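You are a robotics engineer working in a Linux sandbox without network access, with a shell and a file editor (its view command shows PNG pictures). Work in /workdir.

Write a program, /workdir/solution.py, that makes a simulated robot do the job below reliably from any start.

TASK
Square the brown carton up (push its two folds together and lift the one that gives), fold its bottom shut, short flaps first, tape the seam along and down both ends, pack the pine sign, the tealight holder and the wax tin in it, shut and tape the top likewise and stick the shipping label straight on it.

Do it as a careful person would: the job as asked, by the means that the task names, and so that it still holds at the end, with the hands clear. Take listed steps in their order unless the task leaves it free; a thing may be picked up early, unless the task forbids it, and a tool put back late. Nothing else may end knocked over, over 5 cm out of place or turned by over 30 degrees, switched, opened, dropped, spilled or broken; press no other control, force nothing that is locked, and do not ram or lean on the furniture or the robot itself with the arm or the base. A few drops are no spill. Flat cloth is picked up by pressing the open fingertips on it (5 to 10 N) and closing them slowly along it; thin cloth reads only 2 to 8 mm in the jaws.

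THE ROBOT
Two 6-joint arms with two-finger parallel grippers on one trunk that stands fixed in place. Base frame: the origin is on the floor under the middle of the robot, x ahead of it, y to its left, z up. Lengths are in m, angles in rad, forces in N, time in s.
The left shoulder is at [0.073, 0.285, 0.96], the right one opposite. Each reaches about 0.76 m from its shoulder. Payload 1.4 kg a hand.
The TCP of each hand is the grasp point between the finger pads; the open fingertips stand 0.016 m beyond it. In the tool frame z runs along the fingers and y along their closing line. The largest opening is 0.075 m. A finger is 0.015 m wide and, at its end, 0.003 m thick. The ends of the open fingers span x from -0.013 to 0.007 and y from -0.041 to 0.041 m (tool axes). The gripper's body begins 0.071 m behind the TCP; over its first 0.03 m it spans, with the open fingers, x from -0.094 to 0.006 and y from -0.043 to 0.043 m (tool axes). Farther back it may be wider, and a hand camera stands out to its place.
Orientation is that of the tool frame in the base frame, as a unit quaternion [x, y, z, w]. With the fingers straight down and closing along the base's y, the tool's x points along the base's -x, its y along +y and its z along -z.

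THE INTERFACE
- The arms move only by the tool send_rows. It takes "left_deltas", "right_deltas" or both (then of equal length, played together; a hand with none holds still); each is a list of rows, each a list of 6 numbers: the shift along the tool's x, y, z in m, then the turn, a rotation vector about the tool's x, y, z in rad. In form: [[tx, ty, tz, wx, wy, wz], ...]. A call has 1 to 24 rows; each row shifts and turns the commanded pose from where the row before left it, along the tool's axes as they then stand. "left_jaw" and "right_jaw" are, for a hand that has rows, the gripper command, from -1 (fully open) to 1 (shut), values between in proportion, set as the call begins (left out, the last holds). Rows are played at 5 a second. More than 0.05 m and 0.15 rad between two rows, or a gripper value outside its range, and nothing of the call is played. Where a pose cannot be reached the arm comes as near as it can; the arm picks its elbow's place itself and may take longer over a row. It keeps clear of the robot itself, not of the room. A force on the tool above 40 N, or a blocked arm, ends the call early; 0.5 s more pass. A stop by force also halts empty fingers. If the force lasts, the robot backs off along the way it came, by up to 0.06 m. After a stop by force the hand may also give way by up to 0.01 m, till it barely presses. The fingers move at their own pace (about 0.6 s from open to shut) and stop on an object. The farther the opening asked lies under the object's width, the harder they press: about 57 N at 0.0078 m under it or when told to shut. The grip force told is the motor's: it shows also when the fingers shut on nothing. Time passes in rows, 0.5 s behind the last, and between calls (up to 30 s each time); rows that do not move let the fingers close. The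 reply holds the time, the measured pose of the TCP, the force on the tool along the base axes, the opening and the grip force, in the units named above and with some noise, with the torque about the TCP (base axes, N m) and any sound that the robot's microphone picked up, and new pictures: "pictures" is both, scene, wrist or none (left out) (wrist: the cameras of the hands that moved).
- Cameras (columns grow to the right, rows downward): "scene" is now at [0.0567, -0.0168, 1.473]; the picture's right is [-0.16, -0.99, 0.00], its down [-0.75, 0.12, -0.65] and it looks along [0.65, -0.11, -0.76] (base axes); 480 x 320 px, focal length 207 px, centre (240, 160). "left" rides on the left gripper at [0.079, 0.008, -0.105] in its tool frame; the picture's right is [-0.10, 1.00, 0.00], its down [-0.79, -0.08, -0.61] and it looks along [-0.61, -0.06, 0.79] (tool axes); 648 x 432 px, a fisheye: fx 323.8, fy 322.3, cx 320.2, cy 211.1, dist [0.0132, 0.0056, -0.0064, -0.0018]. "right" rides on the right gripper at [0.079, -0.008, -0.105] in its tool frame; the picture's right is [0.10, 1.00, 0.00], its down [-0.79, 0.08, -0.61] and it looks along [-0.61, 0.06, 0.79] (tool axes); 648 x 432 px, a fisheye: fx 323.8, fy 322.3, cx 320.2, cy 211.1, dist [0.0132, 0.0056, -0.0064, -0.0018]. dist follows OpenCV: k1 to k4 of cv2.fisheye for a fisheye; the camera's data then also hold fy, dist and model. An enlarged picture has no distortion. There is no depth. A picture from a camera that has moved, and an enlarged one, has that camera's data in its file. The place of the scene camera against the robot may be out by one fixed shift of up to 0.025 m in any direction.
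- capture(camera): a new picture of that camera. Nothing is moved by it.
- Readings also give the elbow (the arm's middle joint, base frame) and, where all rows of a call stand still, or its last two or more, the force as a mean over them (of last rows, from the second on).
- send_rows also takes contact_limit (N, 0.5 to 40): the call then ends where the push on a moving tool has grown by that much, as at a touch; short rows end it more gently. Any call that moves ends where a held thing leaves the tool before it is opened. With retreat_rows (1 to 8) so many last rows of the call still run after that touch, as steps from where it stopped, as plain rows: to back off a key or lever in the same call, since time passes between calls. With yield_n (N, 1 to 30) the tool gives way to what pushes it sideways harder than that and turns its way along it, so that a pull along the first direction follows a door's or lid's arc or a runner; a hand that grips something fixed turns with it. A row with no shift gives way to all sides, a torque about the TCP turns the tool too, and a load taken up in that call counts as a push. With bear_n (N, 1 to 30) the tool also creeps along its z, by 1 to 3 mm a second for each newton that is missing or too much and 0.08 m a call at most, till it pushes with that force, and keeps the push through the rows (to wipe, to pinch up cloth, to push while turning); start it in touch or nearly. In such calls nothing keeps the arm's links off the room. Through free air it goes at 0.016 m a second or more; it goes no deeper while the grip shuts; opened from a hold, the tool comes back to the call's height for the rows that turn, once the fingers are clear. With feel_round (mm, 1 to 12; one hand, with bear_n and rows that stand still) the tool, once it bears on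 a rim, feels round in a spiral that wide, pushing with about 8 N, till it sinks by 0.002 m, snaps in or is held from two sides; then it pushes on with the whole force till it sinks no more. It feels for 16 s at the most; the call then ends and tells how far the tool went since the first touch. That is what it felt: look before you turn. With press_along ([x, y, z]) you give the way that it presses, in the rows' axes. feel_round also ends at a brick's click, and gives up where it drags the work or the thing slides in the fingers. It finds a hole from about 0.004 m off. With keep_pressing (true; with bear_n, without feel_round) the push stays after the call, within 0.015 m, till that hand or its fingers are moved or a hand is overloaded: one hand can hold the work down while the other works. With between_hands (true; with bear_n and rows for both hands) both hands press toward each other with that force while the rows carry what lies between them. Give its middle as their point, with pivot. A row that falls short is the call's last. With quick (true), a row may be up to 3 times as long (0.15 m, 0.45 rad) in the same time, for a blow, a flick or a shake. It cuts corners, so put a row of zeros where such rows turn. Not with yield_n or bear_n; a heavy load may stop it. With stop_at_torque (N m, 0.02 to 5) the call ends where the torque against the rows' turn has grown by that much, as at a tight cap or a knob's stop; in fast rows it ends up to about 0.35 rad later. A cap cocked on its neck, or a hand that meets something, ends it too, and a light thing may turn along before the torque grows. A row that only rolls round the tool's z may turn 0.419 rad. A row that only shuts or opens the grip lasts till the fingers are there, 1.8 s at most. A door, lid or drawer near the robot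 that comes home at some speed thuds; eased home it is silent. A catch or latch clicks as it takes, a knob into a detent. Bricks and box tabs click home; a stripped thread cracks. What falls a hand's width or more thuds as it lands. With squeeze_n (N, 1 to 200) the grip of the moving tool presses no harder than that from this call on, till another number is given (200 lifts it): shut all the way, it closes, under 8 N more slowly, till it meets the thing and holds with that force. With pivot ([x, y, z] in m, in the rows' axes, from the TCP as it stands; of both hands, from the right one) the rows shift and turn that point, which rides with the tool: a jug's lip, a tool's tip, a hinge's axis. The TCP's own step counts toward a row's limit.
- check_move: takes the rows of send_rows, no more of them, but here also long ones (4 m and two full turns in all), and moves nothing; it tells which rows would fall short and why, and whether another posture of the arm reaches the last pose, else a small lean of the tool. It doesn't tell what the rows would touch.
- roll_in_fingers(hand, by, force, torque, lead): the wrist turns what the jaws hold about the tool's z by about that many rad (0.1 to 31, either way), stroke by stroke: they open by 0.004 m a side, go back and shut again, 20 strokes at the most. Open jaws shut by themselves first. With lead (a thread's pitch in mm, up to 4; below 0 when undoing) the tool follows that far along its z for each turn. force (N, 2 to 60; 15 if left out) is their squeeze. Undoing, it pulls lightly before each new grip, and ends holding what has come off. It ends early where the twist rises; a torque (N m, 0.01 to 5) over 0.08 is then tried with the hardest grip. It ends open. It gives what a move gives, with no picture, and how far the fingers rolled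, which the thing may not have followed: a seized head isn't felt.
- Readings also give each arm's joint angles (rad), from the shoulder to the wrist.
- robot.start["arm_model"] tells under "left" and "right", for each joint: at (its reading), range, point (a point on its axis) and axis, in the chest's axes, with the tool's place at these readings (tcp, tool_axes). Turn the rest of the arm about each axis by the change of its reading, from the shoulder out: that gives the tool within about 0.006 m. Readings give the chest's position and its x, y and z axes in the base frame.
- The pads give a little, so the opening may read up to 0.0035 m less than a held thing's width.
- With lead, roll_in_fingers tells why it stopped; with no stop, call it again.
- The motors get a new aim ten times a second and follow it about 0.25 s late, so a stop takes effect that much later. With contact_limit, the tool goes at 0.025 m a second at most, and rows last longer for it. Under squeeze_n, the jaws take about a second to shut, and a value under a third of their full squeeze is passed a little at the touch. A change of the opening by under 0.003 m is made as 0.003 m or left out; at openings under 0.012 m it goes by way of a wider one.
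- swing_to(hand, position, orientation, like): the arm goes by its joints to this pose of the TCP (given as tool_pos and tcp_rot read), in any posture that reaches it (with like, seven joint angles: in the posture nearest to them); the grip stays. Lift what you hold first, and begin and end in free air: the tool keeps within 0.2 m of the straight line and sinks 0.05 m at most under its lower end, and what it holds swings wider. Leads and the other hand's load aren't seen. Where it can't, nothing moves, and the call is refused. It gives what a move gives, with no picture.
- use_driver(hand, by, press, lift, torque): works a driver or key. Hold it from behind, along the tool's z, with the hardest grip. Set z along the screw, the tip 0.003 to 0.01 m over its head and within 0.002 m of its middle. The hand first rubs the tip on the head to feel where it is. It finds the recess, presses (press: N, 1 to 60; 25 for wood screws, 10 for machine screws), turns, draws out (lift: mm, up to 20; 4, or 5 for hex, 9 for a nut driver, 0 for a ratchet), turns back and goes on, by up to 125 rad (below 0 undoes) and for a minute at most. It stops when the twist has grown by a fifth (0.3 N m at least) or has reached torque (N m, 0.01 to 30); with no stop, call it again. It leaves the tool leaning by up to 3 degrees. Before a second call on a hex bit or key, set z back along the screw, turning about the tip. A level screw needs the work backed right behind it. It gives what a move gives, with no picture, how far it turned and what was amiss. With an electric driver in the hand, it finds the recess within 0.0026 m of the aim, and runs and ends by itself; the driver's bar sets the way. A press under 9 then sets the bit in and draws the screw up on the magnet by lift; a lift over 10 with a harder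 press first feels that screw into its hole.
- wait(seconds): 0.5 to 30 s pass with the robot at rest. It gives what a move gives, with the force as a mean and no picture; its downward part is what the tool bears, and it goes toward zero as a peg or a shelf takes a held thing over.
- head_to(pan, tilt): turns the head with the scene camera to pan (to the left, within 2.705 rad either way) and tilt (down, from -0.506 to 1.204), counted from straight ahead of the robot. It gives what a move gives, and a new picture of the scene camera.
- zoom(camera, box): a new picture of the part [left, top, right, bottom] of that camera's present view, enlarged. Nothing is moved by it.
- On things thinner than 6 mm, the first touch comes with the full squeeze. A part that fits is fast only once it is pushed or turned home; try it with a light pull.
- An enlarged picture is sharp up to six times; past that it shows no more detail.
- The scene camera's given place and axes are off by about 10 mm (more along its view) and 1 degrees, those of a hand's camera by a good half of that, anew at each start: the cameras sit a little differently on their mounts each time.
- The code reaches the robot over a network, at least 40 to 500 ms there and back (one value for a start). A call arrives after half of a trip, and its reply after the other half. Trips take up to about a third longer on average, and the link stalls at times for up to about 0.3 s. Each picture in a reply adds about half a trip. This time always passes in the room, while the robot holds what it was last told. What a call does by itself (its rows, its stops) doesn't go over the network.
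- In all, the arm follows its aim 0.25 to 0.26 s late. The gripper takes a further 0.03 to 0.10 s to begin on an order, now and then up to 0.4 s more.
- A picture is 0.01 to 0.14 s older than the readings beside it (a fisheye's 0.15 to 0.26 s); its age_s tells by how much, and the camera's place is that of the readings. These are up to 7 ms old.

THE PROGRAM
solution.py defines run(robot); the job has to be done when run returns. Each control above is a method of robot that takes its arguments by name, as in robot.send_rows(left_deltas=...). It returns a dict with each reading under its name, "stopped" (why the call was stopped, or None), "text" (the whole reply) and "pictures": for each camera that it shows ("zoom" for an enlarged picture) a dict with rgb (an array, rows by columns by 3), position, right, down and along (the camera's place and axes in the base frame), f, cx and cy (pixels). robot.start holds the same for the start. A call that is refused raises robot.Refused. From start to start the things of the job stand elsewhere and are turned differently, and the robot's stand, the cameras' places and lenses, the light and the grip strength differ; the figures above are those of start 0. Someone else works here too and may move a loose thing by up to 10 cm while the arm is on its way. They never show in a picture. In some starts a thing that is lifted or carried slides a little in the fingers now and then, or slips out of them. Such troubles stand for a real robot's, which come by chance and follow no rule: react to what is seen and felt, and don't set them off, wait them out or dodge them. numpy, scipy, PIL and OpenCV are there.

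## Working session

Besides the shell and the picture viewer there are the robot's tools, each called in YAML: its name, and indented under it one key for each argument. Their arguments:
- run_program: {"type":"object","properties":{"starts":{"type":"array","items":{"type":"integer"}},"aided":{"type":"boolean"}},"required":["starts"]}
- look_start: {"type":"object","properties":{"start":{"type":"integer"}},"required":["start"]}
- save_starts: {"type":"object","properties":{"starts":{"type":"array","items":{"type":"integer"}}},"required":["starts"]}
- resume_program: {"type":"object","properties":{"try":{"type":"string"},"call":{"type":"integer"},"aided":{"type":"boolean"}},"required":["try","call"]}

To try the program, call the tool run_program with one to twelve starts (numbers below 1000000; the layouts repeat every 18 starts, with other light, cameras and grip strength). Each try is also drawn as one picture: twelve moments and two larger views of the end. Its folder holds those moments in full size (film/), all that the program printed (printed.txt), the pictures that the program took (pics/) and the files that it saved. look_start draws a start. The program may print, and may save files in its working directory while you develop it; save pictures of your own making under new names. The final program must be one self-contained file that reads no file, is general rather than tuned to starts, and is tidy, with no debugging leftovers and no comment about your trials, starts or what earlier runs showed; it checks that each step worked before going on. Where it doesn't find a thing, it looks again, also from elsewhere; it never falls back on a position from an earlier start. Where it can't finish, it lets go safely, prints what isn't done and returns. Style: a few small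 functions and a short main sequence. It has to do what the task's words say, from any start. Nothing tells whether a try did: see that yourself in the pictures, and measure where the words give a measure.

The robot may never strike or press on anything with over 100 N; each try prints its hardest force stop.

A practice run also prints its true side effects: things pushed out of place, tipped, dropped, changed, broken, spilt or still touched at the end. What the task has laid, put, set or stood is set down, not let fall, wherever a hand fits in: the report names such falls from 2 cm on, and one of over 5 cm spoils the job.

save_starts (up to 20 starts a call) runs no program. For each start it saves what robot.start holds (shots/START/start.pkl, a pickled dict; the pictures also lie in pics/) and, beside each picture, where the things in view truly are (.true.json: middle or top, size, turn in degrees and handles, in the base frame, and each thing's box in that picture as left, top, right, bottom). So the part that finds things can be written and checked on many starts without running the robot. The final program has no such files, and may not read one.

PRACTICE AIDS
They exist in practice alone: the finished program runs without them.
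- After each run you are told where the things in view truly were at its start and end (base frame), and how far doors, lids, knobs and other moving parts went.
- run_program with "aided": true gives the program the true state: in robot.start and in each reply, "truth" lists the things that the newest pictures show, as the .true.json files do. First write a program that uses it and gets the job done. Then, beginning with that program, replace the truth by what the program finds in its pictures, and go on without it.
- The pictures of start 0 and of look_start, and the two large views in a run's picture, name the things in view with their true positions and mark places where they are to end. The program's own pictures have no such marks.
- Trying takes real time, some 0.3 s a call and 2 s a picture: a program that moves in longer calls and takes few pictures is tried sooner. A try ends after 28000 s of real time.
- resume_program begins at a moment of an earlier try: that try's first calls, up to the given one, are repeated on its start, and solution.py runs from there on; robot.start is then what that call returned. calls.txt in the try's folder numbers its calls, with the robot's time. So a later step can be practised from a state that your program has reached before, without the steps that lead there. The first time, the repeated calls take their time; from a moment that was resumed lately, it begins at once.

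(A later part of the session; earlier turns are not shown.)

```bash
cd /workdir && cat src/b_arms.py; cat dev/l.sh
```

```text
# ---------------------------------------------------------------- the arms

LOW = np.array([-2.5, -1.536, 0.3, -1.536, -1.536, -2.059])
HIGH = np.array([2.5, 2.059, 3.054, 1.536, 1.536, 2.059])
EASY_LOW = np.where(np.arange(6) == 2, 0.8, LOW)  # a straighter elbow makes the joints' friction read as a large force
DRAG = np.array([0.005, 0.016, 0.019, 0.02, 0.018, 0.013])
STIFFNESS = np.array([80.0, 80, 80, 10, 10, 10])
PLATE = Block(np.array([-0.04, 0, 0.875]), np.eye(3), np.array([0.2, 0.42, 0.022]))
PALM = [(x, y, -0.085, 0.016) for x in (-0.08, -0.044, -0.008) for y in (-0.035, 0, 0.035)]
PALM += [(0.085, 0, -0.112, 0.022), (0.04, 0, -0.12, 0.01), (-0.044, 0, -0.11, 0.03), (-0.044, 0, -0.166, 0.03)]
FINGER = np.array([(-0.044, 0.034, -0.068, 0.014), (-0.032, 0.021, -0.046, 0.014), (-0.018, 0.008, -0.022, 0.011)])
BODY_BALLS = 11 + len(PALM) + 2 * len(FINGER) + 2


# How far each arm's six joints and its shoulder are from what the robot takes them to be; see Eyes.gauge_arms.
AS_TOLD = np.zeros(9)
FAULTS = dict.fromkeys(SIDE, AS_TOLD)


def shoulder(hand, fault):
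    return fault[6:] + [0.06, 0.3 * SIDE[hand], 0.96]


def chain(hand, q, fault=None):
    """The tool's place and axes, and points along the arm, for the motors' angles q."""
    fault = FAULTS[hand] if fault is None else fault
    yaw, lift, elbow, pitch, side, roll = np.moveaxis(q + fault[:6], -1, 0)[..., None]
    out = np.cos(yaw) * AHEAD + np.sin(yaw) * LEFT

    def ray(angle):
        return np.cos(angle) * out + np.sin(angle) * UP

    fore = np.pi / 2 - lift - elbow
    points = [shoulder(hand, fault) + 0.02 * out]
    for length, angle in ((0.264, fore + elbow), (0.06, fore + np.pi / 2), (0.245, fore), (0.074, fore - pitch)):
        points.append(points[-1] + length * ray(angle))
    z = np.cos(side) * ray(fore - pitch) + np.sin(side) * np.cross(UP, out)
    under = ray(fore - pitch - np.pi / 2)
    x = np.cos(roll) * under + np.sin(roll) * np.cross(z, under)
    return points[-1] + 0.044 * x + 0.1662 * z, np.stack([x, np.cross(z, x), z], -1), points


def solve(hand, tcp, axes, fault=None):
    """The motors' angles for a pose, and by how much the tightest joint keeps within its range."""
    fault = FAULTS[hand] if fault is None else fault
    x, z = axes[..., 0], axes[..., 2]
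    w = tcp - 0.1662 * z - 0.044 * x - shoulder(hand, fault)
    out = unit(w * [1, 1, 0])
    side = np.arcsin(np.clip((z * np.cross(UP, out)).sum(-1), -1, 1))
    dip = np.arctan2(-z[..., 2], (z * out).sum(-1))
    r, h = norm(w[..., :2]) - 0.02 - 0.074 * np.cos(dip), w[..., 2] + 0.074 * np.sin(dip)
    a, b, d = 0.264, np.hypot(0.245, 0.06), np.hypot(r, h)
    upper = np.arctan2(h, r) + np.arccos(np.clip((a * a + d * d - b * b) / (2 * a * d), -1, 1))
    fore = np.arctan2(h - a * np.sin(upper), r - a * np.cos(upper)) - np.arctan2(0.06, 0.245)
    under = -np.sin(dip)[..., None] * out - np.cos(dip)[..., None] * UP
    roll = np.arctan2((x * np.cross(z, under)).sum(-1), (x * under).sum(-1))
    q = np.stack([np.arctan2(w[..., 1], w[..., 0]), np.pi / 2 - upper, upper - fore, dip + fore, side, roll], -1) - fault[:6]
    return q, np.minimum(np.minimum(q - LOW, HIGH - q).min(-1), 10 * (a + b - d))


def joints(hand, poses):
    return solve(hand, np.array([p.tcp for p in poses]), np.array([p.axes for p in poses]))


def jacobian(hand, q, at):
    tcp, axes, _ = chain(hand, q + 1e-4 * np.eye(7, 6))
    points = tcp + axes @ at
    return (points[:6] - points[6]) / 1e-4


def sag(hand, q):
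    """How far the joints hang below their motors, by their play and under the arm's weight."""
    tcp, axes, (root, elbow, bend, wrist, knuckle) = chain(hand, q + 1e-4 * np.eye(7, 6))
    energy = (7.4 * (root + elbow) + 4.9 * (bend + wrist) + 3.9 * (wrist + knuckle) + 7.8 * (tcp + axes @ [-0.035, 0, -0.105])) @ UP
    torque = (energy[6] - energy[:6]) / 1e-4
    return 0.06 * torque / STIFFNESS + 0.004 * np.tanh(torque / 0.1)


def balls(hand, q, opening=0.0, held=(), fault=None):
    """Balls (x, y, z, radius) that fill the arm, the hand and what it holds, all but the fingertips."""
    tcp, axes, (root, elbow, bend, wrist, knuckle) = chain(hand, q, fault)
    fingers = [(FINGER + [0, opening / 2, 0, 0]) * [1, k, 1, 1] for k in (-1, 1)]
    tool = np.vstack([PALM, *fingers, np.reshape(held, (-1, 4))])
    links = [(root, elbow, k, 0.042) for k in (0.4, 0.7, 1)] + [(bend, wrist, k / 6, 0.037) for k in range(7)]
    links += [(wrist, knuckle, 0.6, 0.042)]
    middles = np.concatenate([np.stack([a + k * (b - a) for a, b, k, _ in links], -2),
                              tcp[..., None, :] + tool[:, :3] @ np.swapaxes(axes, -1, -2)], -2)
    radii = np.broadcast_to([link[3] for link in links] + list(tool[:, 3]), middles.shape[:-1])
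    return np.concatenate([middles, radii[..., None]], -1)


def apart(a, b):
    a, b = a[..., :, None, :], b[..., None, :, :]
    return (norm(a[..., :3] - b[..., :3]) - a[..., 3] - b[..., 3]).min((-1, -2))


class Arm:
    """One soft arm. It is led ahead of its joints' friction and bent by the force that is wanted."""

    def __init__(self, name, q):
        self.name = name
        self.opening = 0.075
        self.take()
        self.restart(q)

    def pose(self, q):
        return chain(self.name, q + sag(self.name, q))[:2]

    def restart(self, q, sure=False):
        tcp, axes = self.pose(q)
        self.command, self.aim, self.sure = chain(self.name, q, AS_TOLD)[:2], Pose(tcp + axes @ TIP, axes), sure
        self.lead, self.bias = np.zeros(6), ZERO

    def take(self, held=(), weight=0.0, weight_at=ZERO, origin=None):
        """Note the load, as balls in the tool's axes, and the pose in which it was taken."""
        self.held, self.weight, self.weight_at, self.origin = held, weight, weight_at, origin

    def balls(self, q):
        tips = [(-0.003, k * self.opening / 2, 0.008, 0.01) for k in (-1, 1)]
        return balls(self.name, q, self.opening, [*tips, *self.held])

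    def row(self, aim):
        """Step the command toward aim, and give that step as a row."""
        before, q = joints(self.name, [self.aim, aim])[0]
        self.aim, self.lead = aim, np.clip(self.lead + 8 * (q - before), -DRAG, DRAG)
        torque = jacobian(self.name, q, aim.at) @ aim.force + self.weight * jacobian(self.name, q, self.weight_at) @ UP
        q = solve(self.name, aim.tcp + self.bias, aim.axes)[0] - sag(self.name, q) + self.lead + torque / STIFFNESS
        tcp, axes, _ = chain(self.name, np.clip(q, LOW + 0.02, HIGH - 0.02), AS_TOLD)
        p, R = self.command
        shift, spin = R.T @ (tcp - p), Rot.from_matrix(R.T @ axes).as_rotvec()
        k = 1 / max(1, norm(shift) / 0.049, norm(spin) / 0.148)
        self.command = p + k * R @ shift, R @ Rot.from_rotvec(k * spin).as_matrix()
        return [float(k * v) for v in (*shift, *spin)]


def of_hand(value, hand):
    return value.get(hand) if isinstance(value, dict) else value


def between(a, b, k):
    start = a.tcp + a.axes @ b.at
    spin = Rot.from_matrix(a.axes.T @ b.axes).as_rotvec()
    return Pose(start + k * (b.point - start), a.axes @ Rot.from_rotvec(k * spin).as_matrix(),
                a.force + k * (b.force - a.force), b.at)


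def row_count(a, b, step):
    shift = norm(a.tcp + a.axes @ b.at - b.point) / step
    spin = Rot.from_matrix(a.axes.T @ b.axes).magnitude() / min(0.13, 0.06 + 3 * step)
    return int(np.ceil(max(1, shift, spin, norm(b.force - a.force) / 2.5) - 1e-6))


class Arms:
    """Both arms, the newest readings, and the things that the arms have to keep clear of."""

    def __init__(self, robot):
        self.robot, self.reply, self.things, self.heard = robot, robot.start, {}, set()
        self.arm = {hand: Arm(hand, self.angles(hand)) for hand in SIDE}
        self.chance = np.random.default_rng(0)

    def angles(self, hand):
        return solve(hand, np.array(self.reply[hand + '_tool_pos']), Rot.from_quat(self.reply[hand + '_tcp_rot']).as_matrix(), AS_TOLD)[0]

    def reading(self, hand):
        return self.arm[hand].pose(self.angles(hand))

    def aim(self, hand):
        return self.arm[hand].aim

    def where(self, hand, at=None):
        tcp, axes = self.reading(hand)
        return tcp + axes @ (self.aim(hand).at if at is None else at)

    def lag(self, hand):
        return self.aim(hand).point - self.where(hand)

    def span(self):
        return norm(self.where('left') - self.where('right'))

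    def gap(self, hand):
        return self.reply[hand + '_finger_gap']

    def body(self, hand):
        return self.arm[hand].balls(self.angles(hand))

    def move(self, step=0.03, rest=0, opening=None, **ways):
        """Lead each named hand through its pose or list of poses; two hands keep in step."""
        ways, aims = {h: [self.aim(h)] + ([w] if isinstance(w, Pose) else list(w)) for h, w in ways.items()}, []
        for i in range(1, min(map(len, ways.values()))):
            count = max(row_count(w[i - 1], w[i], step) for w in ways.values())
            aims += [{hand: between(w[i - 1], w[i], (k + 1) / count) for hand, w in ways.items()} for k in range(count)]
        aims += aims[-1:] * rest
        jaws = {hand: of_hand(opening, hand) for hand in ways if of_hand(opening, hand) is not None}
        for hand, width in jaws.items():
            self.arm[hand].opening = width
        while aims:
            aims = aims[self.play(aims[:24], jaws):]

    def play(self, aims, jaws):
        """Send one row for each of the aims, and tell how many were played. That open fingers lose touch is no trouble."""
        arms = [self.arm[hand] for hand in aims[0]]
        self.reply = self.robot.send_rows(**{arm.name + '_deltas': [arm.row(aim[arm.name]) for aim in aims] for arm in arms},
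                                          **{hand + '_jaw': 1 - width / 0.0375 for hand, width in jaws.items()})
        self.heard.update(re.findall(r'\w+', ' '.join(re.findall(r'^heard.*', self.reply['text'], re.M))))
        short = re.findall(r'(\w+) hand out of reach.*?: row ([\d, ]+).*?short by ([\d.]+)', self.reply['text'])
        if not self.reply['stopped'] and all(len(rows.split()) * float(by) < 0.015 for _, rows, by in short):
            for hand, _, _ in short:
                self.arm[hand].sure = False
            return len(aims)
        lost = re.search(r'row (\d+) \((\w+) hand\): the held thing left', self.reply['stopped'] or '')
        if lost and lost[2] in SIDE and self.arm[lost[2]].opening > 0:
            for arm in arms:
                arm.command, arm.aim = chain(arm.name, self.angles(arm.name), AS_TOLD)[:2], aims[:int(lost[1])][-1][arm.name]
            return int(lost[1])
        for arm in arms:
            arm.restart(self.angles(arm.name))
        raise Trouble('the arm was stopped: ' + (self.reply['stopped'] or 'out of reach'))

    def grip(self, **openings):
        self.move(rest=4, opening=openings, **{hand: self.aim(hand) for hand in openings})

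    def trim(self, hand, *directions):
        """Make up for what the hand lags behind its aim, in all directions or in the given ones."""
        lag, arm = self.lag(hand), self.arm[hand]
        arm.bias = np.clip(arm.bias + 0.8 * (sum(d * (d @ lag) for d in directions) if directions else lag), -0.03, 0.03)

    def reach(self, step=0.012, **poses):
        """Move hands through free air to their poses, and make up for what they fall short."""
        self.move(step=step, rest=1, **poses)
        for _ in range(2):
            if max(norm(self.lag(hand)) for hand in poses) < 0.005:
                return
            for hand in poses:
                self.trim(hand)
            self.move(rest=2, **poses)

    def clearance(self, body, ignore=()):
        middles, radii = body[..., :3], body[..., 3]
        gaps = [thing.gap(middles) for name, thing in self.things.items() if name not in ignore]
        gaps = np.min([middles[..., 2] - TABLE, PLATE.gap(middles), *gaps], 0) - radii
        return np.minimum(gaps.min(-1), apart(body[..., :2, :], body[..., 11:, :]))

    def room(self, ignore=(), opening=0.0, **ways):
        """How much room (m) the arms have in the tightest of these poses; a joint near its end counts as tight."""
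        rooms, bodies = [], []
        for hand, poses in ways.items():
            q, margin = joints(hand, poses)
            width = of_hand(opening, hand)
            bodies.append(balls(hand, q, width, self.arm[hand].held))
            believed = balls(hand, q, width, fault=AS_TOLD)
            rooms += [margin.min() / 6, self.clearance(bodies[-1], ignore).min(), (PLATE.gap(believed[..., :3]) - believed[..., 3]).min()]
        return min(rooms + [apart(*bodies).min() + 0.01] if len(bodies) == 2 else rooms)

    def route(self, hand, goal, other, ignore):
        """Joint angles along a smooth way to goal that keeps clear of the things and of the other arm's way."""
        arm, t = self.arm[hand], np.linspace(0, 1, len(other))[:, None]
        a, b = np.clip(joints(hand, [arm.aim, goal])[0], LOW, HIGH)
        low = np.min([a, b, EASY_LOW], 0)

        def way(bends):
            return np.clip(a + t * (b - a) + 3 * t * (1 - t) * ((1 - t) * bends[:, :1] + t * bends[:, 1:]), low, HIGH)

        def shortfall(bends):
            body = arm.balls(way(bends))
            gaps = np.minimum(self.clearance(body, ignore), apart(body[..., 5::2, :], other[..., 5::2, :]) - 0.015)
            need = np.minimum(gaps[0, 0] + 0.12 * t.T, gaps[0, -1] + 0.12 * (1 - t.T))
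            return np.maximum(np.minimum(need, 0.03) - gaps, 0).max(1)

        raised = np.array([joints(hand, [pose.back(0.02).moved(by * UP) for pose in (arm.aim, goal)])[0] for by in (0.05, 0.12)])
        tries = np.concatenate([np.zeros((1, 2, 6)), raised - [(2 * a + b) / 3, (a + 2 * b) / 3]])
        for spread in (0.35, 0.35, 0.25, 0.25, 0.15, 0.15, 0.1, 0.1):
            best = tries[None, np.argmin(100 * shortfall(tries) + 0.2 * norm(tries).sum(1))]
            if shortfall(best)[0] < 0.002:
                break
            tries = np.concatenate([best, best + spread * self.chance.normal(size=(100, 2, 6))])
        return way(best)[0]

    def travel(self, opening=None, ignore=(), **goals):
        """Bring hands through free air to their goals, and settle them there."""
        for hand in goals:
            self.arm[hand].opening = max(self.arm[hand].opening, of_hand(opening, hand) or 0)
            if not self.arm[hand].sure:
                self.resume(hand)
        bodies, ways = {hand: np.repeat(self.body(hand)[None], 17, 0) for hand in SIDE}, {}
        for hand, goal in goals.items():
            ways[hand] = self.route(hand, goal, bodies[OTHER[hand]], ignore)
            bodies[hand] = self.arm[hand].balls(ways[hand])
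            self.arm[hand].bias = ZERO
        stride = max(np.abs(np.diff(q, axis=0)).max() for q in ways.values())
        every = max(k for k in (1, 2, 4) if k == 1 or k * stride < 0.12)
        for hand, q in ways.items():
            tcp, axes, _ = chain(hand, q[every:-1:every])
            ways[hand] = [Pose(p, R, ZERO, ZERO) for p, R in zip(tcp, axes)] + [goals[hand]]
        self.move(step=0.045, rest=1, opening=opening, **ways)
        for hand in goals:
            self.trim(hand)

    def resume(self, hand):
        """Tell the arm its pose anew, as the command is not known after a stop."""
        q = np.clip(self.angles(hand), LOW + 0.02, HIGH - 0.02)
        tcp, axes, _ = chain(hand, q, AS_TOLD)
        with contextlib.suppress(self.robot.Refused):
            self.reply = self.robot.swing_to(hand=hand, position=tcp.tolist(), orientation=Rot.from_matrix(axes).as_quat().tolist())
            self.arm[hand].restart(q, sure=True)

    def withdraw(self, *hands, by=0.04):
        """Ease off, and draw the fingers back and up out of the work."""
        aims = {hand: self.aim(hand).pushing(ZERO) for hand in hands}
        self.move(step=0.015, **{hand: [aim, aim.back(by).moved(0.4 * by * UP)] for hand, aim in aims.items()})

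    def set_down(self, hand, pose, opening):
        self.travel(**{hand: pose.moved(0.03 * UP)})
        self.move(step=0.006, rest=1, **{hand: pose.moved(-0.004 * UP)})
        self.arm[hand].take()
        self.move(**{hand: pose})
        self.grip(**{hand: opening})
        self.move(step=0.02, **{hand: pose.back(0.08)})

    def park(self, *hands, aside=0.5):
        """Take hands up and aside, out of the head's view."""
        self.travel(**{h: Pose(np.array([0.22, aside * SIDE[h], 0.975]), down(np.interp(aside, [0.1, 0.5], [-45, 50]) * SIDE[h])) for h in hands or SIDE})


def down(yaw=0.0):
    """Fingers straight down, the hand's camera on the side that is nearest at yaw 0."""
    return yawed(yaw) @ np.diag([-1.0, 1, -1])


def in_step(*moments):
    return {hand: [moment[hand] for moment in moments] for hand in moments[0]}


def best(score, *choices):
    """The combination of choices that scores highest; of equals, the first."""
    return max(itertools.product(*choices), key=lambda c: score(*c))


# l.sh run start from-pattern [n]
f=/workdir/runs/$1_start$2/log.txt; echo "== $2"; sed -n "/$3/,\$p" $f | grep -v "^level\|gun err\|tips\| span \|^Trouble" | sed 's/np.float64//g; s/the commanded pose.*//' | cut -c1-170 | awk '{k=$0; sub(/^ *[0-9]+ #[0-9]+ /,"",k); if(k!=p) print; p=k}' | head -${4:-40}
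```

```bash
cd /workdir && cat src/g_flaps.py src/i_pack.py
```

```text
# ---------------------------------------------------------------- the flaps

TAPING_YAW = -27


def on_flap(box, flap, angle, reach, out=0.0):
    """A point on a flap's outer face with the flap folded in by angle, the way to its free edge, and its normal."""
    side = 1 if flap in (NEAR, RIGHT_END) else -1
    if flap in (NEAR, FAR):
        inward, hinge = side * box.across, LONG_HINGE * UP - side * HALF_WIDTH * box.across
    else:
        inward, hinge = side * yawed(box.skew - 90) @ box.along, SHORT_HINGE * UP - side * HALF_LENGTH * box.along
    edgeward, normal = cos(angle) * UP + sin(angle) * inward, sin(angle) * UP - cos(angle) * inward
    return box.middle + hinge - CARD / 2 * inward + reach * edgeward + (0.002 + out) * normal, edgeward, normal


def ease_short_flaps(arms, eyes, foot, bends):
    """Pinch both short flaps, bring the carton to a place by them, lean it over if it is askew, and bend their
    stiff creases outward: pushed in unbent, they would fold the carton flat again."""
    def pinch(hand, box, angle, height=0.0):
        point, edgeward, normal = on_flap(box, LEFT_END if hand == 'left' else RIGHT_END, angle, 0.047, -0.002)
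        across = SIDE[hand] * np.cross(normal, edgeward)
        edgeward = cos(max(angle, 0)) * edgeward + sin(max(angle, 0)) * normal
        return Pose(point + height * edgeward, frame(sin(ahead) * across - cos(ahead) * edgeward, -across))

    def hands(box, angle=None, height=0.0):
        return {hand: pinch(hand, box, box.flaps[flap] if angle is None else angle, height) for hand, flap in (('left', LEFT_END), ('right', RIGHT_END))}

    ahead = np.interp(max(eyes.carton().foot[0], foot[0]), [0.33, 0.45], [18, 35])
    box = approach(arms, eyes.carton_place, lambda box: hands(box, None, 0.055), opening=0.05)
    arms.reach(**hands(box))
    arms.grip(left=0, right=0)
    expect(all(0.0005 < arms.gap(hand) < 0.008 for hand in SIDE), 'a short flap is not between the fingers')
    way = [box._replace(foot=box.foot + k * (foot - box.foot), yaw=(1 - k) * box.yaw, skew=box.skew + k * (90 - box.skew)) for k in (0.33, 0.67, 1)]
    arms.move(step=0.012, **in_step(*map(hands, way)))
    if box.skew < 86:
        for leans, rest in (((14, 28, 42, 55), 6), ((42, 28, 14, 0), 0)):
            arms.move(step=0.008, rest=rest, **in_step(*(hands(way[-1]._replace(yaw=-lean / 2, skew=90 + lean)) for lean in leans)))
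    arms.move(step=0.006, rest=2, **in_step(*(hands(way[-1], angle, -0.004) for angle in np.linspace(0, bends[0], 5))))
    arms.move(step=0.008, rest=1, **in_step(*(hands(way[-1], angle) for angle in np.linspace(*bends, 5))))
    arms.grip(left=0.03, right=0.03)
    arms.move(step=0.015, **hands(way[-1], bends[1], 0.06))
    eyes.foresee(foot=foot, yaw=0, skew=90, flaps=(*box.flaps[:2], min(bends[1], 0), min(bends[1], 0)))


def ease_bottom(arms, eyes):
    ease_short_flaps(arms, eyes, eyes.site, (-45, -6))


def fold_short_flaps(arms, eyes):
    """Bend both short flaps right down into the carton, so that they stay down when let go.
    The first push is brisk and made with spread fingers, so that the carton does not slip out sideways."""
    def finger(hand, box, angle, force=0.0, out=0.0):
        point, _, normal = on_flap(box, LEFT_END if hand == 'left' else RIGHT_END, angle, np.interp(angle, [0, 60, 150], [0.062, 0.055, 0.045]), out)
        tilt = np.interp(angle, [0, 60, 90, 135, 150, 180], [29, 41, 50, 58, 64, 89])
        return touching(point, normal, leaning(hand, box._replace(yaw=box.yaw + box.skew - 90), tilt, 90), force)

    def hands(box, *how):
        return {hand: finger(hand, box, *how) for hand in SIDE}

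    for _ in range(4):
        box = eyes.carton()
        start = min(box.flaps[LEFT_END], box.flaps[RIGHT_END])
        if start > 88:
            return
        if abs(box.skew - 90) > 6 and max(box.flaps) < 30:
            arms.withdraw(*SIDE, by=0.06)
            arms.park()
            ease_bottom(arms, eyes)
            continue
        start = min(start, 45)
        box = approach(arms, eyes.carton_place, lambda box: hands(box, start, 0, 0.025), opening=0.06)
        arms.reach(**hands(box, start, 0, 0.004))
        eyes.or_else = [box]
        box = box._replace(yaw=box.yaw + (box.skew - 90) / 2, skew=90)
        arms.move(step=0.045, **in_step(hands(box, (start + 62) / 2, 2.4), hands(box, 62, 4.5)))
        arms.move(step=0.01, opening=0, **in_step(*(hands(box, a, 3) for a in range(75, 151, 15))))
        for hand in SIDE:
            arms.move(step=0.01, rest=2, **{hand: [finger(hand, box, a, 4) for a in (165, 178)]})
            arms.move(step=0.012, **{hand: [finger(hand, box, a, 3) for a in (165, 150)]})
        arms.move(step=0.015, **in_step(*(hands(box, a) for a in (135, 120, 105, 90, 75)), hands(box, 45, 0, 0.035)))
        eyes.foresee(yaw=box.yaw, skew=90, flaps=(0, 0, 97, 97))
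    raise Trouble('the short flaps do not stay down')


def on_seam(hand, box, along, across, force=0.0, height=0.0, toward=90):
    point = box.top + along * box.along + across * box.across + height * UP
    return Pose(point, leaning(hand, box, 45, toward), -force * UP, np.array([0.003, 0, 0.016]))


def tow(arms, eyes):
    """Pinch the standing carton's far flap and slide the carton by it to where it is taped."""
    def pinch(box, force=ZERO, lift=0.0):
        point = on_flap(box, FAR, angle, 0.058 + lift, -0.002)[0] - 0.045 * box.along
        return Pose(point, turn(box.along, -angle) @ leaning('right', box, tilt, 90), force, ZERO)

    arms.park()
    angle, tilt = eyes.carton().flaps[FAR], np.interp(max(eyes.box.foot[0], eyes.site[0]), [0.37, 0.45], [42, 28])
    held = box = approach(arms, eyes.carton_place, lambda box: dict(right=pinch(box, lift=0.045)), opening=np.interp(angle, [20, 50], [0.05, 0.035]))
    arms.reach(right=pinch(box))
    arms.grip(right=0)
    expect(0.0005 < arms.gap('right') < 0.008, 'the far flap is not between the fingers')
    for _ in range(3):
        held = held._replace(foot=held.foot + eyes.site - box.foot, yaw=held.yaw + TAPING_YAW - box.yaw)
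        arms.move(step=0.012, rest=1, right=pinch(held, -2 * UP))
        box = eyes.carton(stiff=True, foot=eyes.site, yaw=TAPING_YAW)
        if norm(box.foot - eyes.site) < 0.01 and abs(box.yaw - TAPING_YAW) < 3:
            break
    arms.move(rest=3, opening=0.03, right=pinch(held))
    arms.move(step=0.015, right=pinch(held, lift=0.055))


def creasing(box, flap, done=0.0, share=0.0, out=0.0, height=0.0):
    """One hand on a long flap that is folded by the fraction done. The other props the light carton against it:
    the right one by the springy far flap, the left one at the near wall."""
    def finger(hand, point, toward, force):
        return Pose(point + height * UP, leaning(hand, box, 42, toward), force, np.array([0, 0, 0.016]))

    def bending(hand, flap, bend):
        angle = box.flaps[flap] + bend
        point, _, normal = on_flap(box, flap, angle, np.interp(angle, [0, 45], [0.06, 0.054]), out + 0.004 * cos(angle) ** 2)
        return finger(hand, point, 45 + angle / 4 if hand == 'left' else 88, -share * min(bend / 5, 7) * normal)

    bend = done * (90 - box.flaps[flap])
    if flap == NEAR:
        return dict(left=bending('left', NEAR, bend), right=bending('right', FAR, np.interp(done, [0, 0.4, 0.57, 1], [0, 33, 30, 8])))
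    right = bending('right', FAR, bend)
    return dict(left=finger('left', on_flap(box, NEAR, 0, -0.014, out + 0.002)[0], 65, right.force * [-1, -1, 0]), right=right)


def crease_long_flap(arms, eyes, flap):
    """Fold a long flap right down; it springs back half way."""
    box = approach(arms, eyes.carton_place, lambda box: creasing(box, flap, 0, 0, 0.025, 0.04), opening=0)
    arms.move(step=0.015, **creasing(box, flap, 0, 0, 0.025))
    arms.reach(**creasing(box, flap, 0, 0, 0.004))
    eyes.or_else = [box]
    arms.move(step=0.02, rest=3, **in_step(*(creasing(box, flap, done, 1) for done in (0.13, 0.26, 0.4, 0.57, 0.72, 0.86, 1))))
    box = box._replace(flaps=(50, 50 if flap == FAR else box.flaps[FAR], *box.flaps[2:]))
    arms.move(step=0.012, **in_step(creasing(box, flap, 0, 0, 0.002), creasing(box, flap, 0, 0, 0.025, 0.03)))
    eyes.foresee(flaps=box.flaps)


def shut_long_flaps(arms, eyes):
    """Crease the long flaps, and hold them shut with the right hand, one finger on each, near the carton's end."""
    def fingers(box, *how):
        return on_seam('right', box, -0.072, 0, *how)

    for _ in range(9):
        box = eyes.carton()
        if norm(box.foot - eyes.site) > 0.025 or abs(box.yaw - TAPING_YAW) > 7:
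            tow(arms, eyes)
        elif min(box.flaps[:2]) < 41:
            crease_long_flap(arms, eyes, NEAR if box.flaps[NEAR] < 41 else FAR)
        else:
            arms.park('left')
            box = approach(arms, eyes.carton_place, lambda box: dict(right=fingers(box, 0, 0.075)), opening=0.072)
            arms.reach(right=fingers(box, 0, 0.05))
            arms.move(step=0.008, right=[fingers(box, 2, 0.03), fingers(box, 8, 0.016)])
            arms.move(step=0.008, rest=1, opening=0.044, right=fingers(box, 16))
            arms.trim('right', box.across, box.along)
            arms.move(rest=2, right=fingers(box, 17))
            return expect(min(eyes.carton(flaps=SHUT).flaps[:2]) > 75, 'the long flaps are not shut')
    raise Trouble('the long flaps are not creased')


# ---------------------------------------------------------------- packing

# How a thing may be gripped (height, offsets, turns), and where it is put (how far from the middle, the hand's lean, on what level).
Stowage = namedtuple('Stowage', 'grip offs spins across tilt level')
STOWAGE = {'pine sign': Stowage(0.005, (0, -0.02, 0.02), (0, 180), 0.032, 16, 0.008),
           'tealight holder': Stowage(0.022, (0,), (0, 90, 180, 270), -0.027, -17, 0.006),
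           'wax tin': Stowage(0.009, (0,), range(0, 360, 15), 0.032, 14, 0.027)}
FINGER_BACKS = np.array([(x, k * y, z) for k in (-1, 1) for *xs, y, z in ((-0.013, 0.007, 0.041, 0.016), (-0.022, 0.007, 0.05, -0.015)) for x in xs])


def packing_place(arms, eyes):
    """As near to the right shoulder as the goods' board allows."""
    def at(y):
        return Carton(on_table([eyes.site[0], y]), 0, UPRIGHT)

    return at(*best(lambda y: min(board_gaps(arms, at(y))[1], 0.03) - 0.2 * abs(y + 0.08), np.arange(-0.08, 0.04, 0.01))).foot


def best_grasp(arms, name, good):
    """A grasp by its sides, from above, where its neighbours leave room for the fingers."""
    def grasp(off, spin, ahead, aside):
        axes = good.axes @ yawed(spin) @ turn(LEFT, -ahead) @ turn(AHEAD, aside) @ down()
        return Pose(good.middle + good.axes @ [off, 0, plan.grip + 0.03 * sin(abs(aside)) - good.half[2]], axes)

    def merit(off, spin, ahead, aside):
        pose = grasp(off, spin, ahead, aside)
        backs = pose.tcp + FINGER_BACKS @ pose.axes.T
        beside = min([0.012] + [arms.things[other].gap(backs).min() for other in GOODS if other in arms.things and other != name])
        ease = min(0.01, joints('right', [pose, pose.back(0.06)])[1].min() / 6)
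        return ease + beside / 2 - 0.1 * abs(off) - 0.0002 * abs(ahead) - 0.0001 * abs(aside)

    plan = STOWAGE[name]
    return grasp(*best(merit, plan.offs, plan.spins, (0, -7, 7, -14, 14), (0, -7, 7, -14, 14, -21, 21)))


def pick_good(arms, eyes, name):
    length, width, _ = GOODS[name]
    for other in list(GOODS)[list(GOODS).index(name) + 1:]:
        eyes.good(other)
    good = approach(arms, lambda: eyes.good(name), lambda good: dict(right=best_grasp(arms, name, good).back(0.06)), opening=0.075)
    pose = best_grasp(arms, name, good)
    arms.move(step=0.01, rest=1, right=pose)
    expect(arms.lag('right')[2] > -0.009, f'the fingers have come down on the {name}')
    arms.grip(right=0)
    expect(abs(arms.gap('right') - width) < 0.007, f'the {name} is not between the fingers')
    line = good.middle + np.outer([-0.5, 0, 0.5], (length - width) * good.axes[:, 0])
    arms.arm['right'].take([(*((point - pose.tcp) @ pose.axes), 0.03) for point in line], 0.6, ZERO, pose)
    arms.things.pop(name)
    arms.move(step=0.015, right=pose.back(0.05))


def stow_good(arms, eyes, name):
    """Lower it through the carton's middle, where alone the hand has room, and lean the hand to set it down at one side."""
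    def inside(box, k, height, aside=0):
        lowest = plan.level + plan.grip + 0.026 * sin(abs(k * plan.tilt))
        axes = box.axes @ turn(AHEAD, aside) @ turn(LEFT, -k * plan.tilt) @ down(90)
        return Pose(box.foot + k * plan.across * box.across + (lowest + height) * UP, axes)

    def above_carton(box):
        return inside(box, 0, 0.205 - plan.level, *best(lambda aside: min(0.15, joints('right', [inside(box, 0, 0.2, aside)])[1][0]), (0, 4, 8, 12)))

    plan, width = STOWAGE[name], GOODS[name][1]
    box = approach(arms, eyes.carton_place, lambda box: dict(right=above_carton(box)))
    arms.move(step=0.012, rest=1, right=inside(box, 0, 0.125 - plan.level))
    arms.trim('right', AHEAD, LEFT)
    arms.move(step=0.01, rest=1, right=[inside(box, 0.2, 0.07 - plan.level), inside(box, 1, 0.012)])
    arms.trim('right')
    arms.move(step=0.005, rest=2, right=inside(box, 1, -0.004))  # DEV log(arms, 'set %s' % fmt(1000 * arms.lag('right')))
    expect(arms.lag('right')[2] > -0.025 and abs(arms.gap('right') - width) < 0.007, f'the {name} does not get to the bottom')
    arms.arm['right'].take()
    arms.grip(right=width + 0.009)
    arms.move(step=0.012, right=[inside(box, 1, 0).back(0.035), inside(box, 0.2, 0.09 - plan.level), inside(box, 0, 0.125 - plan.level), above_carton(box)])


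def open_up(arms, eyes):
    """Bring the carton near the goods and splay its short flaps, to make room for the hand."""
    ease_short_flaps(arms, eyes, packing_place(arms, eyes), (-70, -25))
    arms.park()


def pack(arms, eyes, name):
    pick_good(arms, eyes, name)
    try:
        stow_good(arms, eyes, name)
    except Trouble:
        if arms.gap('right') > 0.01 or eyes.box.block().gap(on_table(arms.where('right')) + 0.1 * UP) > -0.045:
            raise
        print(f'The {name} has slipped out into the carton.')
        let_go(arms, eyes)
    arms.park('right')
```

```bash
cd /workdir && cat src/f_turn.py; sed -n 1,60p src/e_square.py
```

```text
# ---------------------------------------------------------------- moving and tipping the carton


def leaning(hand, box, tilt, toward, spin=0):
    """Fingers at the hand's end of the carton: tilted from level toward ahead (0) or down (90), and spun about their length."""
    inward, lean = -SIDE[hand] * box.along, cos(toward) * box.across - sin(toward) * UP
    return frame(cos(tilt) * inward + sin(tilt) * lean, lean) @ yawed(spin)


def touching(point, normal, axes, force=0.0):
    """The leading edge of the fingertips on a surface, pressing on it."""
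    return Pose(point, axes, -force * normal, np.array([np.interp(normal @ axes[:, 0], [-0.1, 0.1], [0.005, -0.011]), 0, 0.015]))


def on_end(hand, box, point, style, out=0.0, force=0.0):
    """The open jaws astride the end wall's edge: one finger's pad on that wall, across from a point in the carton's middle plane."""
    outward, pad = SIDE[hand] * box.along, np.array([-0.003, -0.0375 * sin(style[2]), 0.016])
    return Pose(point + (HALF_LENGTH + CARD + out) * outward, leaning(hand, box, *style), -force * outward, pad)


def shift(arms, eyes, foot, yaw):
    """Take the carton between the hands and bring it to a place: a lying one by its lower folds, else by its end walls."""
    def hand_at(hand, box, style, out=0.0, force=0.0, lift=0.0):
        if lying:
            return at_fold(hand, box, style, out, (0.003 if hand == 'left' else 0.02) + out / 2, force)
        return on_end(hand, box, box.middle + (lift + 0.022) * UP, style, out, force)

    def hands(box, *how):
        return {hand: hand_at(hand, box, styles[hand], *how) for hand in SIDE}

    def room(hand, style):
        return min(0.012, arms.room(['carton'], opening, **{hand: [hand_at(hand, b, style, out) for b in (box, goal) for out in (0, 0.05)]}))

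    box, goal = eyes.box, eyes.box._replace(foot=foot, yaw=yaw)
    lying = box.turns in (LYING, LYING_TAPED)
    opening, squeeze, choices = (0, 5, ((10, 0, -12, -24), (45, 38))) if lying else (0.075, 7, ((30, 38), (70, 85, 58), (90, -90)))
    styles = {hand: best(lambda *style: room(hand, style), *choices) for hand in SIDE}  # DEV print(styles, [round(float(room(h, styles[h])), 3) for h in SIDE])
    box = approach(arms, eyes.carton_place, lambda box: hands(box, 0.04), opening=opening)
    arms.move(step=0.01, rest=1, **hands(box, 0.012))
    for hand in SIDE:
        arms.trim(hand, box.across, UP)
    arms.move(step=0.007, rest=1, **in_step(hands(box, -0.003), hands(box, 0, squeeze)))
    way = [box._replace(foot=box.foot + k * (foot - box.foot), yaw=box.yaw + k * (yaw - box.yaw)) for k in (0, 0.33, 0.67, 1)]
    arms.move(step=0.012, rest=1, **in_step(*(hands(b, 0, squeeze, 0.012) for b in way)))
    for hand in SIDE:
        arms.trim(hand, goal.across)
    arms.move(step=0.006, rest=1, **hands(goal, 0, squeeze, -0.002))
    arms.move(step=0.012, **in_step(hands(goal), hands(goal, 0.02), hands(goal, 0.05, 0, 0.015)))
    eyes.foresee(foot=foot, yaw=yaw)


def slide(arms, eyes, foot, yaw):
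    """Bring the carton to a place, unless it is there."""
    for _ in range(4):
        box = eyes.carton()
        if norm(box.foot - foot) < 0.025 and abs(box.yaw - yaw) < 6:
            return
        shift(arms, eyes, foot, yaw)
    raise Trouble('the carton does not stay where it is brought')


def on_upper_flap(box, site, style, angle, lift=0.0):
    """The left hand on the lying carton's upper flap, as the carton rises by angle on its far edge and comes to the site."""
    aside, tilt = style
    k, beyond = np.interp(angle, [25, 72], [0, 1]), LONG_HINGE + (CARD if box.taped else FLAP)
    axes = yawed((1 - k) * box.yaw)
    pivot = (1 - k) * (box.foot + beyond * box.across) + k * (site - (HALF_WIDTH + CARD) * AHEAD)
    edge = pivot + axes @ turn(LEFT, angle) @ [-LONG_HINGE - FLAP - beyond, aside, 2 * HALF_WIDTH + 1.5 * CARD] + lift * UP
    inward, along, normal = (axes @ turn(LEFT, np.interp(angle, [0, 25, 72, 90], [38, 38, 90, 95]))).T
    fingers = sin(tilt) * inward - cos(tilt) * along
    return Pose(edge + 0.028 * inward, frame(fingers, np.cross(normal, fingers)))


def rising_style(arms, box, site):
    """The best way to stand the carton up from where it lies, and the room that it leaves."""
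    def room(style):
        way = [on_upper_flap(box, site, style, angle, 0.01) for angle in (0, 25, 50, 72, 90)]
        return min(0.02, arms.room(['carton'], 0.05, left=[way[0].back(0.07).moved(0.01 * UP), *way]))

    style = max(((0.035, 40), (0.05, 40), (0.025, 30)), key=room)
    return style, room(style)


def lying_site(arms, eyes, box):
    """The nearest place where the lying carton leaves the left hand room at its open end."""
    def at(x, y, yaw):
        return box._replace(foot=on_table([x, y]), yaw=yaw)

    def merit(*place):
        black, red, leaflet = board_gaps(arms, at(*place))
        room = min(0.012, black + 0.005, red, leaflet + 0.004, room_at_fold(arms, 'right', at(*place)),
                   rising_style(arms, at(*place), eyes.site)[1] - 0.008)
        return room - 0.02 * norm(at(*place).foot - box.foot) - 0.00005 * abs(place[2] - box.yaw)

    return at(*best(merit, eyes.site[0] + np.arange(-0.02, 0.07, 0.02), eyes.site[1] + np.arange(-0.12, 0.01, 0.03), (0, -10, -20)))


def stand_up(arms, eyes):
    """Hook the lying carton's upper flap, pinch it as the carton rises on its far edge, and stand it on that end."""
    def pinch(box, *how):
        return on_upper_flap(box, eyes.site, style, *how)

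    arms.park('right')
    style = rising_style(arms, eyes.carton(), eyes.site)[0]  # DEV print(rising_style(arms, eyes.box, eyes.site))
    box = approach(arms, eyes.carton_place, lambda box: dict(left=pinch(box, 0, 0.02).back(0.07)), opening=0.075)
    arms.move(step=0.012, left=[pinch(box, 0, 0.02), pinch(box, 0, 0.007)])
    arms.grip(left=0.026)
    arms.move(step=0.012, left=[pinch(box, angle) for angle in (8, 16, 22)])
    arms.move(rest=3, opening=0, left=pinch(box, 25))
    expect(0.0005 < arms.gap('left') < 0.008, 'the flap is not between the fingers')
    stood = Carton(eyes.site, 0, box.turns + 1)
    eyes.or_else = [box, stood]
    arms.move(step=0.015, rest=1, left=[pinch(box, *how) for how in ((35, 0.01), (47, 0.02), (60, 0.02), (72, 0.025))])
    arms.trim('left')
    arms.move(step=0.008, rest=1, left=[pinch(box, *how) for how in ((78, 0.018), (85, 0.01), (90, 0))])
    arms.grip(left=0.04)
    arms.move(step=0.02, left=[pinch(box, 90, lift) for lift in (0.02, 0.07)])
    eyes.foresee(**stood._asdict())


def tipping(hand, box, foot, style, angle, lift=0.0, out=0.0, force=0.0):
    """A hand on the carton's end wall, as the carton rolls by angle on its far edge and comes to lie at foot."""
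    angle = max(angle, box.tilt)
    k = np.interp(angle, [max(box.tilt, 45), 90], [0, 1])
    middle = box._replace(foot=box.foot + k * (foot - box.foot), turns=BOTTOM_UP + angle / 90).middle
    point = middle + box.axes @ turn(LEFT, angle) @ [-0.036, 0, 0.008] + lift * UP
    return on_end(hand, box, point, np.add(style, [0, min(angle, 70), 0]), out, force)


def tipping_styles(arms, box, foot):
    """The best way for each hand to lay the carton down, and the room that they leave."""
    def room(hand, style):
        way = [tipping(hand, box, foot, style, *how) for how in ((0, 0, 0.04), (0, 0), (40, 0.005), (62, 0.04), (90, 0), (90, 0, 0.04))]
        return min(0.012, arms.room(['carton'], 0.075, **{hand: way}))

    styles = {hand: best(lambda *style: room(hand, style), (26, 32, 20), (35, 25, 45, 15), (90, -90)) for hand in SIDE}
    return styles, min(room(*item) for item in styles.items())


def lay_down(arms, eyes):
    """Bring the taped carton to where the hands have room, take it by its ends and roll it onto its far side.
    Its far edge is kept near the table, so that it does not swing out of the hands."""
    def standing_at(x):
        return eyes.box._replace(foot=on_table([x, foot[1]]), yaw=0)

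    def merit(x):
        return min(tipping_styles(arms, standing_at(x), foot)[1], board_gaps(arms, standing_at(x))[2] - 0.01) - 0.02 * x

    def hands(box, *how):
        return {hand: tipping(hand, box, foot, styles[hand], *how) for hand in SIDE}

    foot = lying_site(arms, eyes, eyes.box._replace(turns=LYING_TAPED, yaw=0)).foot
    if eyes.box.turns == BOTTOM_UP:
        slide(arms, eyes, standing_at(*best(merit, eyes.site[0] + np.arange(0, 0.07, 0.015))).foot, 0)
    styles = tipping_styles(arms, eyes.box, foot)[0]  # DEV print(tipping_styles(arms, eyes.box, foot))
    box = approach(arms, eyes.carton_place, lambda box: hands(box, 0, 0, 0.045), opening=0.075)
    arms.move(step=0.01, rest=1, **hands(box, 0, 0, 0.012))
    for hand in SIDE:
        arms.trim(hand, box.across, UP)
    arms.move(step=0.006, rest=2, **in_step(hands(box, 0, 0, -0.004), hands(box, 0, 0, 0, 9)))
    eyes.or_else = [box._replace(turns=BOTTOM_UP), box._replace(turns=BOTTOM_UP + 0.5), box._replace(foot=foot, turns=LYING_TAPED)]
    for stages in (((12, 0), (25, 0), (40, 0.002), (62, 0.03)), ((75, 0.03), (84, 0.017))):
        arms.move(step=0.01, **in_step(*(hands(box, angle, lift, 0, 10) for angle, lift in stages)))
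        expect(arms.span() > 0.197, 'the carton has slipped from between the hands')
    arms.move(step=0.005, rest=1, **hands(box, 90, -0.002, 0, 6))
    arms.move(step=0.012, **in_step(hands(box, 90, 0.004), hands(box, 90, 0.009, 0.05)))
    eyes.foresee(foot=foot, turns=LYING_TAPED)


def turn_to(arms, eyes, turns):
    for _ in range(8):
        box = eyes.carton()
        if box.turns == turns:
            return
        if box.turns == LYING and abs(box.skew - 90) > 12:
            square_up(arms, eyes)
        elif BOTTOM_UP <= box.turns < LYING_TAPED:
            lay_down(arms, eyes)
        else:
            place = lying_site(arms, eyes, box)
            if rising_style(arms, box, eyes.site)[1] < min(0.008, rising_style(arms, place, eyes.site)[1] - 0.008):
                shift(arms, eyes, place.foot, place.yaw)
            else:
                stand_up(arms, eyes)
    raise Trouble('the carton does not turn over')


def choose_site(arms, box):
    """Where the carton is to stand: in easy reach, clear of the leaflet, and with room for the right hand."""
    def merit(x, y):
        black, red, leaflet = np.min([board_gaps(arms, Carton(on_table([x, y]), yaw, UPRIGHT)) for yaw in (0, TAPING_YAW)], 0)
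        return min(black, 0.02) + 2 * min(leaflet, 0.03) + 0.1 * min(red, 0.15) - 0.2 * abs(y - 0.03) - 0.1 * abs(x - 0.38)

    nearest = max(0.32, box.corners()[:, 0].min() + 0.085)
    return on_table(best(merit, nearest + np.arange(0, 0.07, 0.01), np.arange(-0.08, 0.12, 0.01)))


# ---------------------------------------------------------------- squaring up

# The pushes that open the flat carton: skew, force, and the least and the most that the hands may close in by.
FIRST_PUSHES = ((FLAT, 9, -1, 0.012), (9, 12, -1, 0.012), (11, 17, -1, 0.012), (13, 20, -1, 0.012), (28, 19, 0.004, 0.03), (45, 13, 0.006, 1))


def aimed(box, ahead=0, aside=0, spin=0):
    """Fingers down, then pointed ahead and to the left by so many degrees."""
    return box.axes @ turn(AHEAD, aside) @ turn(LEFT, -ahead) @ down(spin)


def approach(arms, look, poses, **how):
    """Bring hands to their poses before a thing, and follow it if it has been moved meanwhile."""
    thing = look()
    for limit in (0.015, 0.02, 0.025, 0.025):
        arms.travel(**poses(thing), **how)
        thing = look()
        if all(norm(pose.point - arms.aim(hand).point) < limit for hand, pose in poses(thing).items()):
            return thing
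    raise Trouble('it does not stay in its place')


def board_gaps(arms, box):
    corners = box.corners() * [1, 1, 0] + (TABLE + 0.007) * UP
    return [arms.things[name].gap(corners).min() for name in ('black board', 'red board', 'leaflet')]


def fold_room(arms, box):
    """How much room the flat carton has, and the hands on the table beside its folds."""
    beside = box.foot + np.outer([HALF_LENGTH + 0.03, -0.295], box.along) + 0.007 * UP
    gaps = [arms.things[name].gap(beside).min() for name in ('black board', 'red board')]
    hands = {hand: [Pose(point - 0.017 * SIDE[hand] * box.along - 0.012 * box.across, aimed(box, 0, lean))]
             for hand, point, lean in zip(SIDE, beside, (-22, 43))}
    return min(0.015, *gaps, *board_gaps(arms, box), arms.room(['carton'], **hands) + 0.01)


def lay_out(arms, eyes):
    """Drag the flat carton to the nearest place where both folds are free and in easy reach."""
    def hands(box, height=0.0, force=0.0):
        axes = {hand: aimed(box, np.interp(box.foot[0], [0.33, 0.45], [3, 18]), -15 * SIDE[hand]) for hand in SIDE}
        return {hand: Pose(box.foot + ahead * box.across + s * box.along + (0.008 + height) * UP, axes[hand], -force * UP)
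                for hand, s in (('left', 0.05), ('right', -0.2))}

    def at(x, y):
        return box._replace(foot=on_table([x, y]), yaw=0)

    box = eyes.box
    goal = at(*best(lambda *place: fold_room(arms, at(*place)) - 0.02 * norm(at(*place).foot - eyes.site),
                    eyes.site[0] + np.arange(-0.01, 0.05, 0.01), np.arange(-0.1, 0.2, 0.005)))
    ahead = max(0, 0.335 - min(box.foot[0], goal.foot[0]))
    for _ in range(4):
        if abs(box.foot[0] - goal.foot[0]) < 0.03 and abs(box.yaw) < 9 and fold_room(arms, box) > fold_room(arms, goal) - 0.008:
            return
        box = approach(arms, eyes.carton_place, lambda box: hands(box, 0.035), opening=0)
        arms.move(step=0.012, rest=1, **in_step(hands(box), hands(box, 0, 8), hands(goal, 0, 8)))
        for _ in range(2):
            for hand in SIDE:
                arms.trim(hand, AHEAD, LEFT)
            arms.move(rest=1, **hands(goal, 0, 8))
        arms.move(step=0.015, **in_step(hands(goal, 0, 2), hands(goal, 0.05)))
```

```bash
cd /workdir && for s in 1 7; do grep -n "STEP\|STRIP\|TROUBLE\|Trouble\|heard" runs/168_start$s/log.txt | cut -c1-200 | sed -n 1,60p; done
```

```text
1:   0 #0 STEP 0 finding the things
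6: 171 #104 STEP 1 laying the tape gun aside
9: 207 #120 STEP 2 squaring the carton up
30: 285 #157 STEP 3 standing it bottom up
43: 330 #182 STEP 4 easing the short bottom flaps
48: 358 #195 STEP 5 folding the short bottom flaps
53: 384 #211 STEP 6 shutting and taping the bottom
78:     #270 heard: rip
79:     #271 heard: rip
80:     #272 heard: snap
85:     #283 heard: rip
86:     #284 heard: rip
87:     #285 heard: rip
88:     #288 heard: rip
89:     #289 heard: rip
90:     #290 heard: rip
91:     #291 heard: rip
94:     #299 heard: rip
95:     #301 heard: snap
96:STRIP False
98:Trouble shutting and taping the bottom: the strip is not whole
138:Trouble shutting and taping the bottom: the long flaps are not creased
1:   0 #0 STEP 0 finding the things
6: 175 #105 STEP 1 laying the tape gun aside
8: 210 #121 STEP 2 squaring the carton up
24: 288 #159 STEP 3 standing it bottom up
32: 333 #184 STEP 4 easing the short bottom flaps
35: 360 #197 STEP 5 folding the short bottom flaps
38: 386 #212 STEP 6 shutting and taping the bottom
55:     #269 heard: rip
56:     #270 heard: rip
57:     #271 heard: snap
61:     #283 heard: rip
62:     #284 heard: rip
63:     #287 heard: rip
64:     #288 heard: rip
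65:     #289 heard: rip
66:     #290 heard: rip
67:     #295 heard: rip
68:     #297 heard: rip
69:     #299 heard: snap
70:STRIP False
71:Trouble shutting and taping the bottom: the strip is not whole
110:Trouble shutting and taping the bottom: the long flaps are not creased
```

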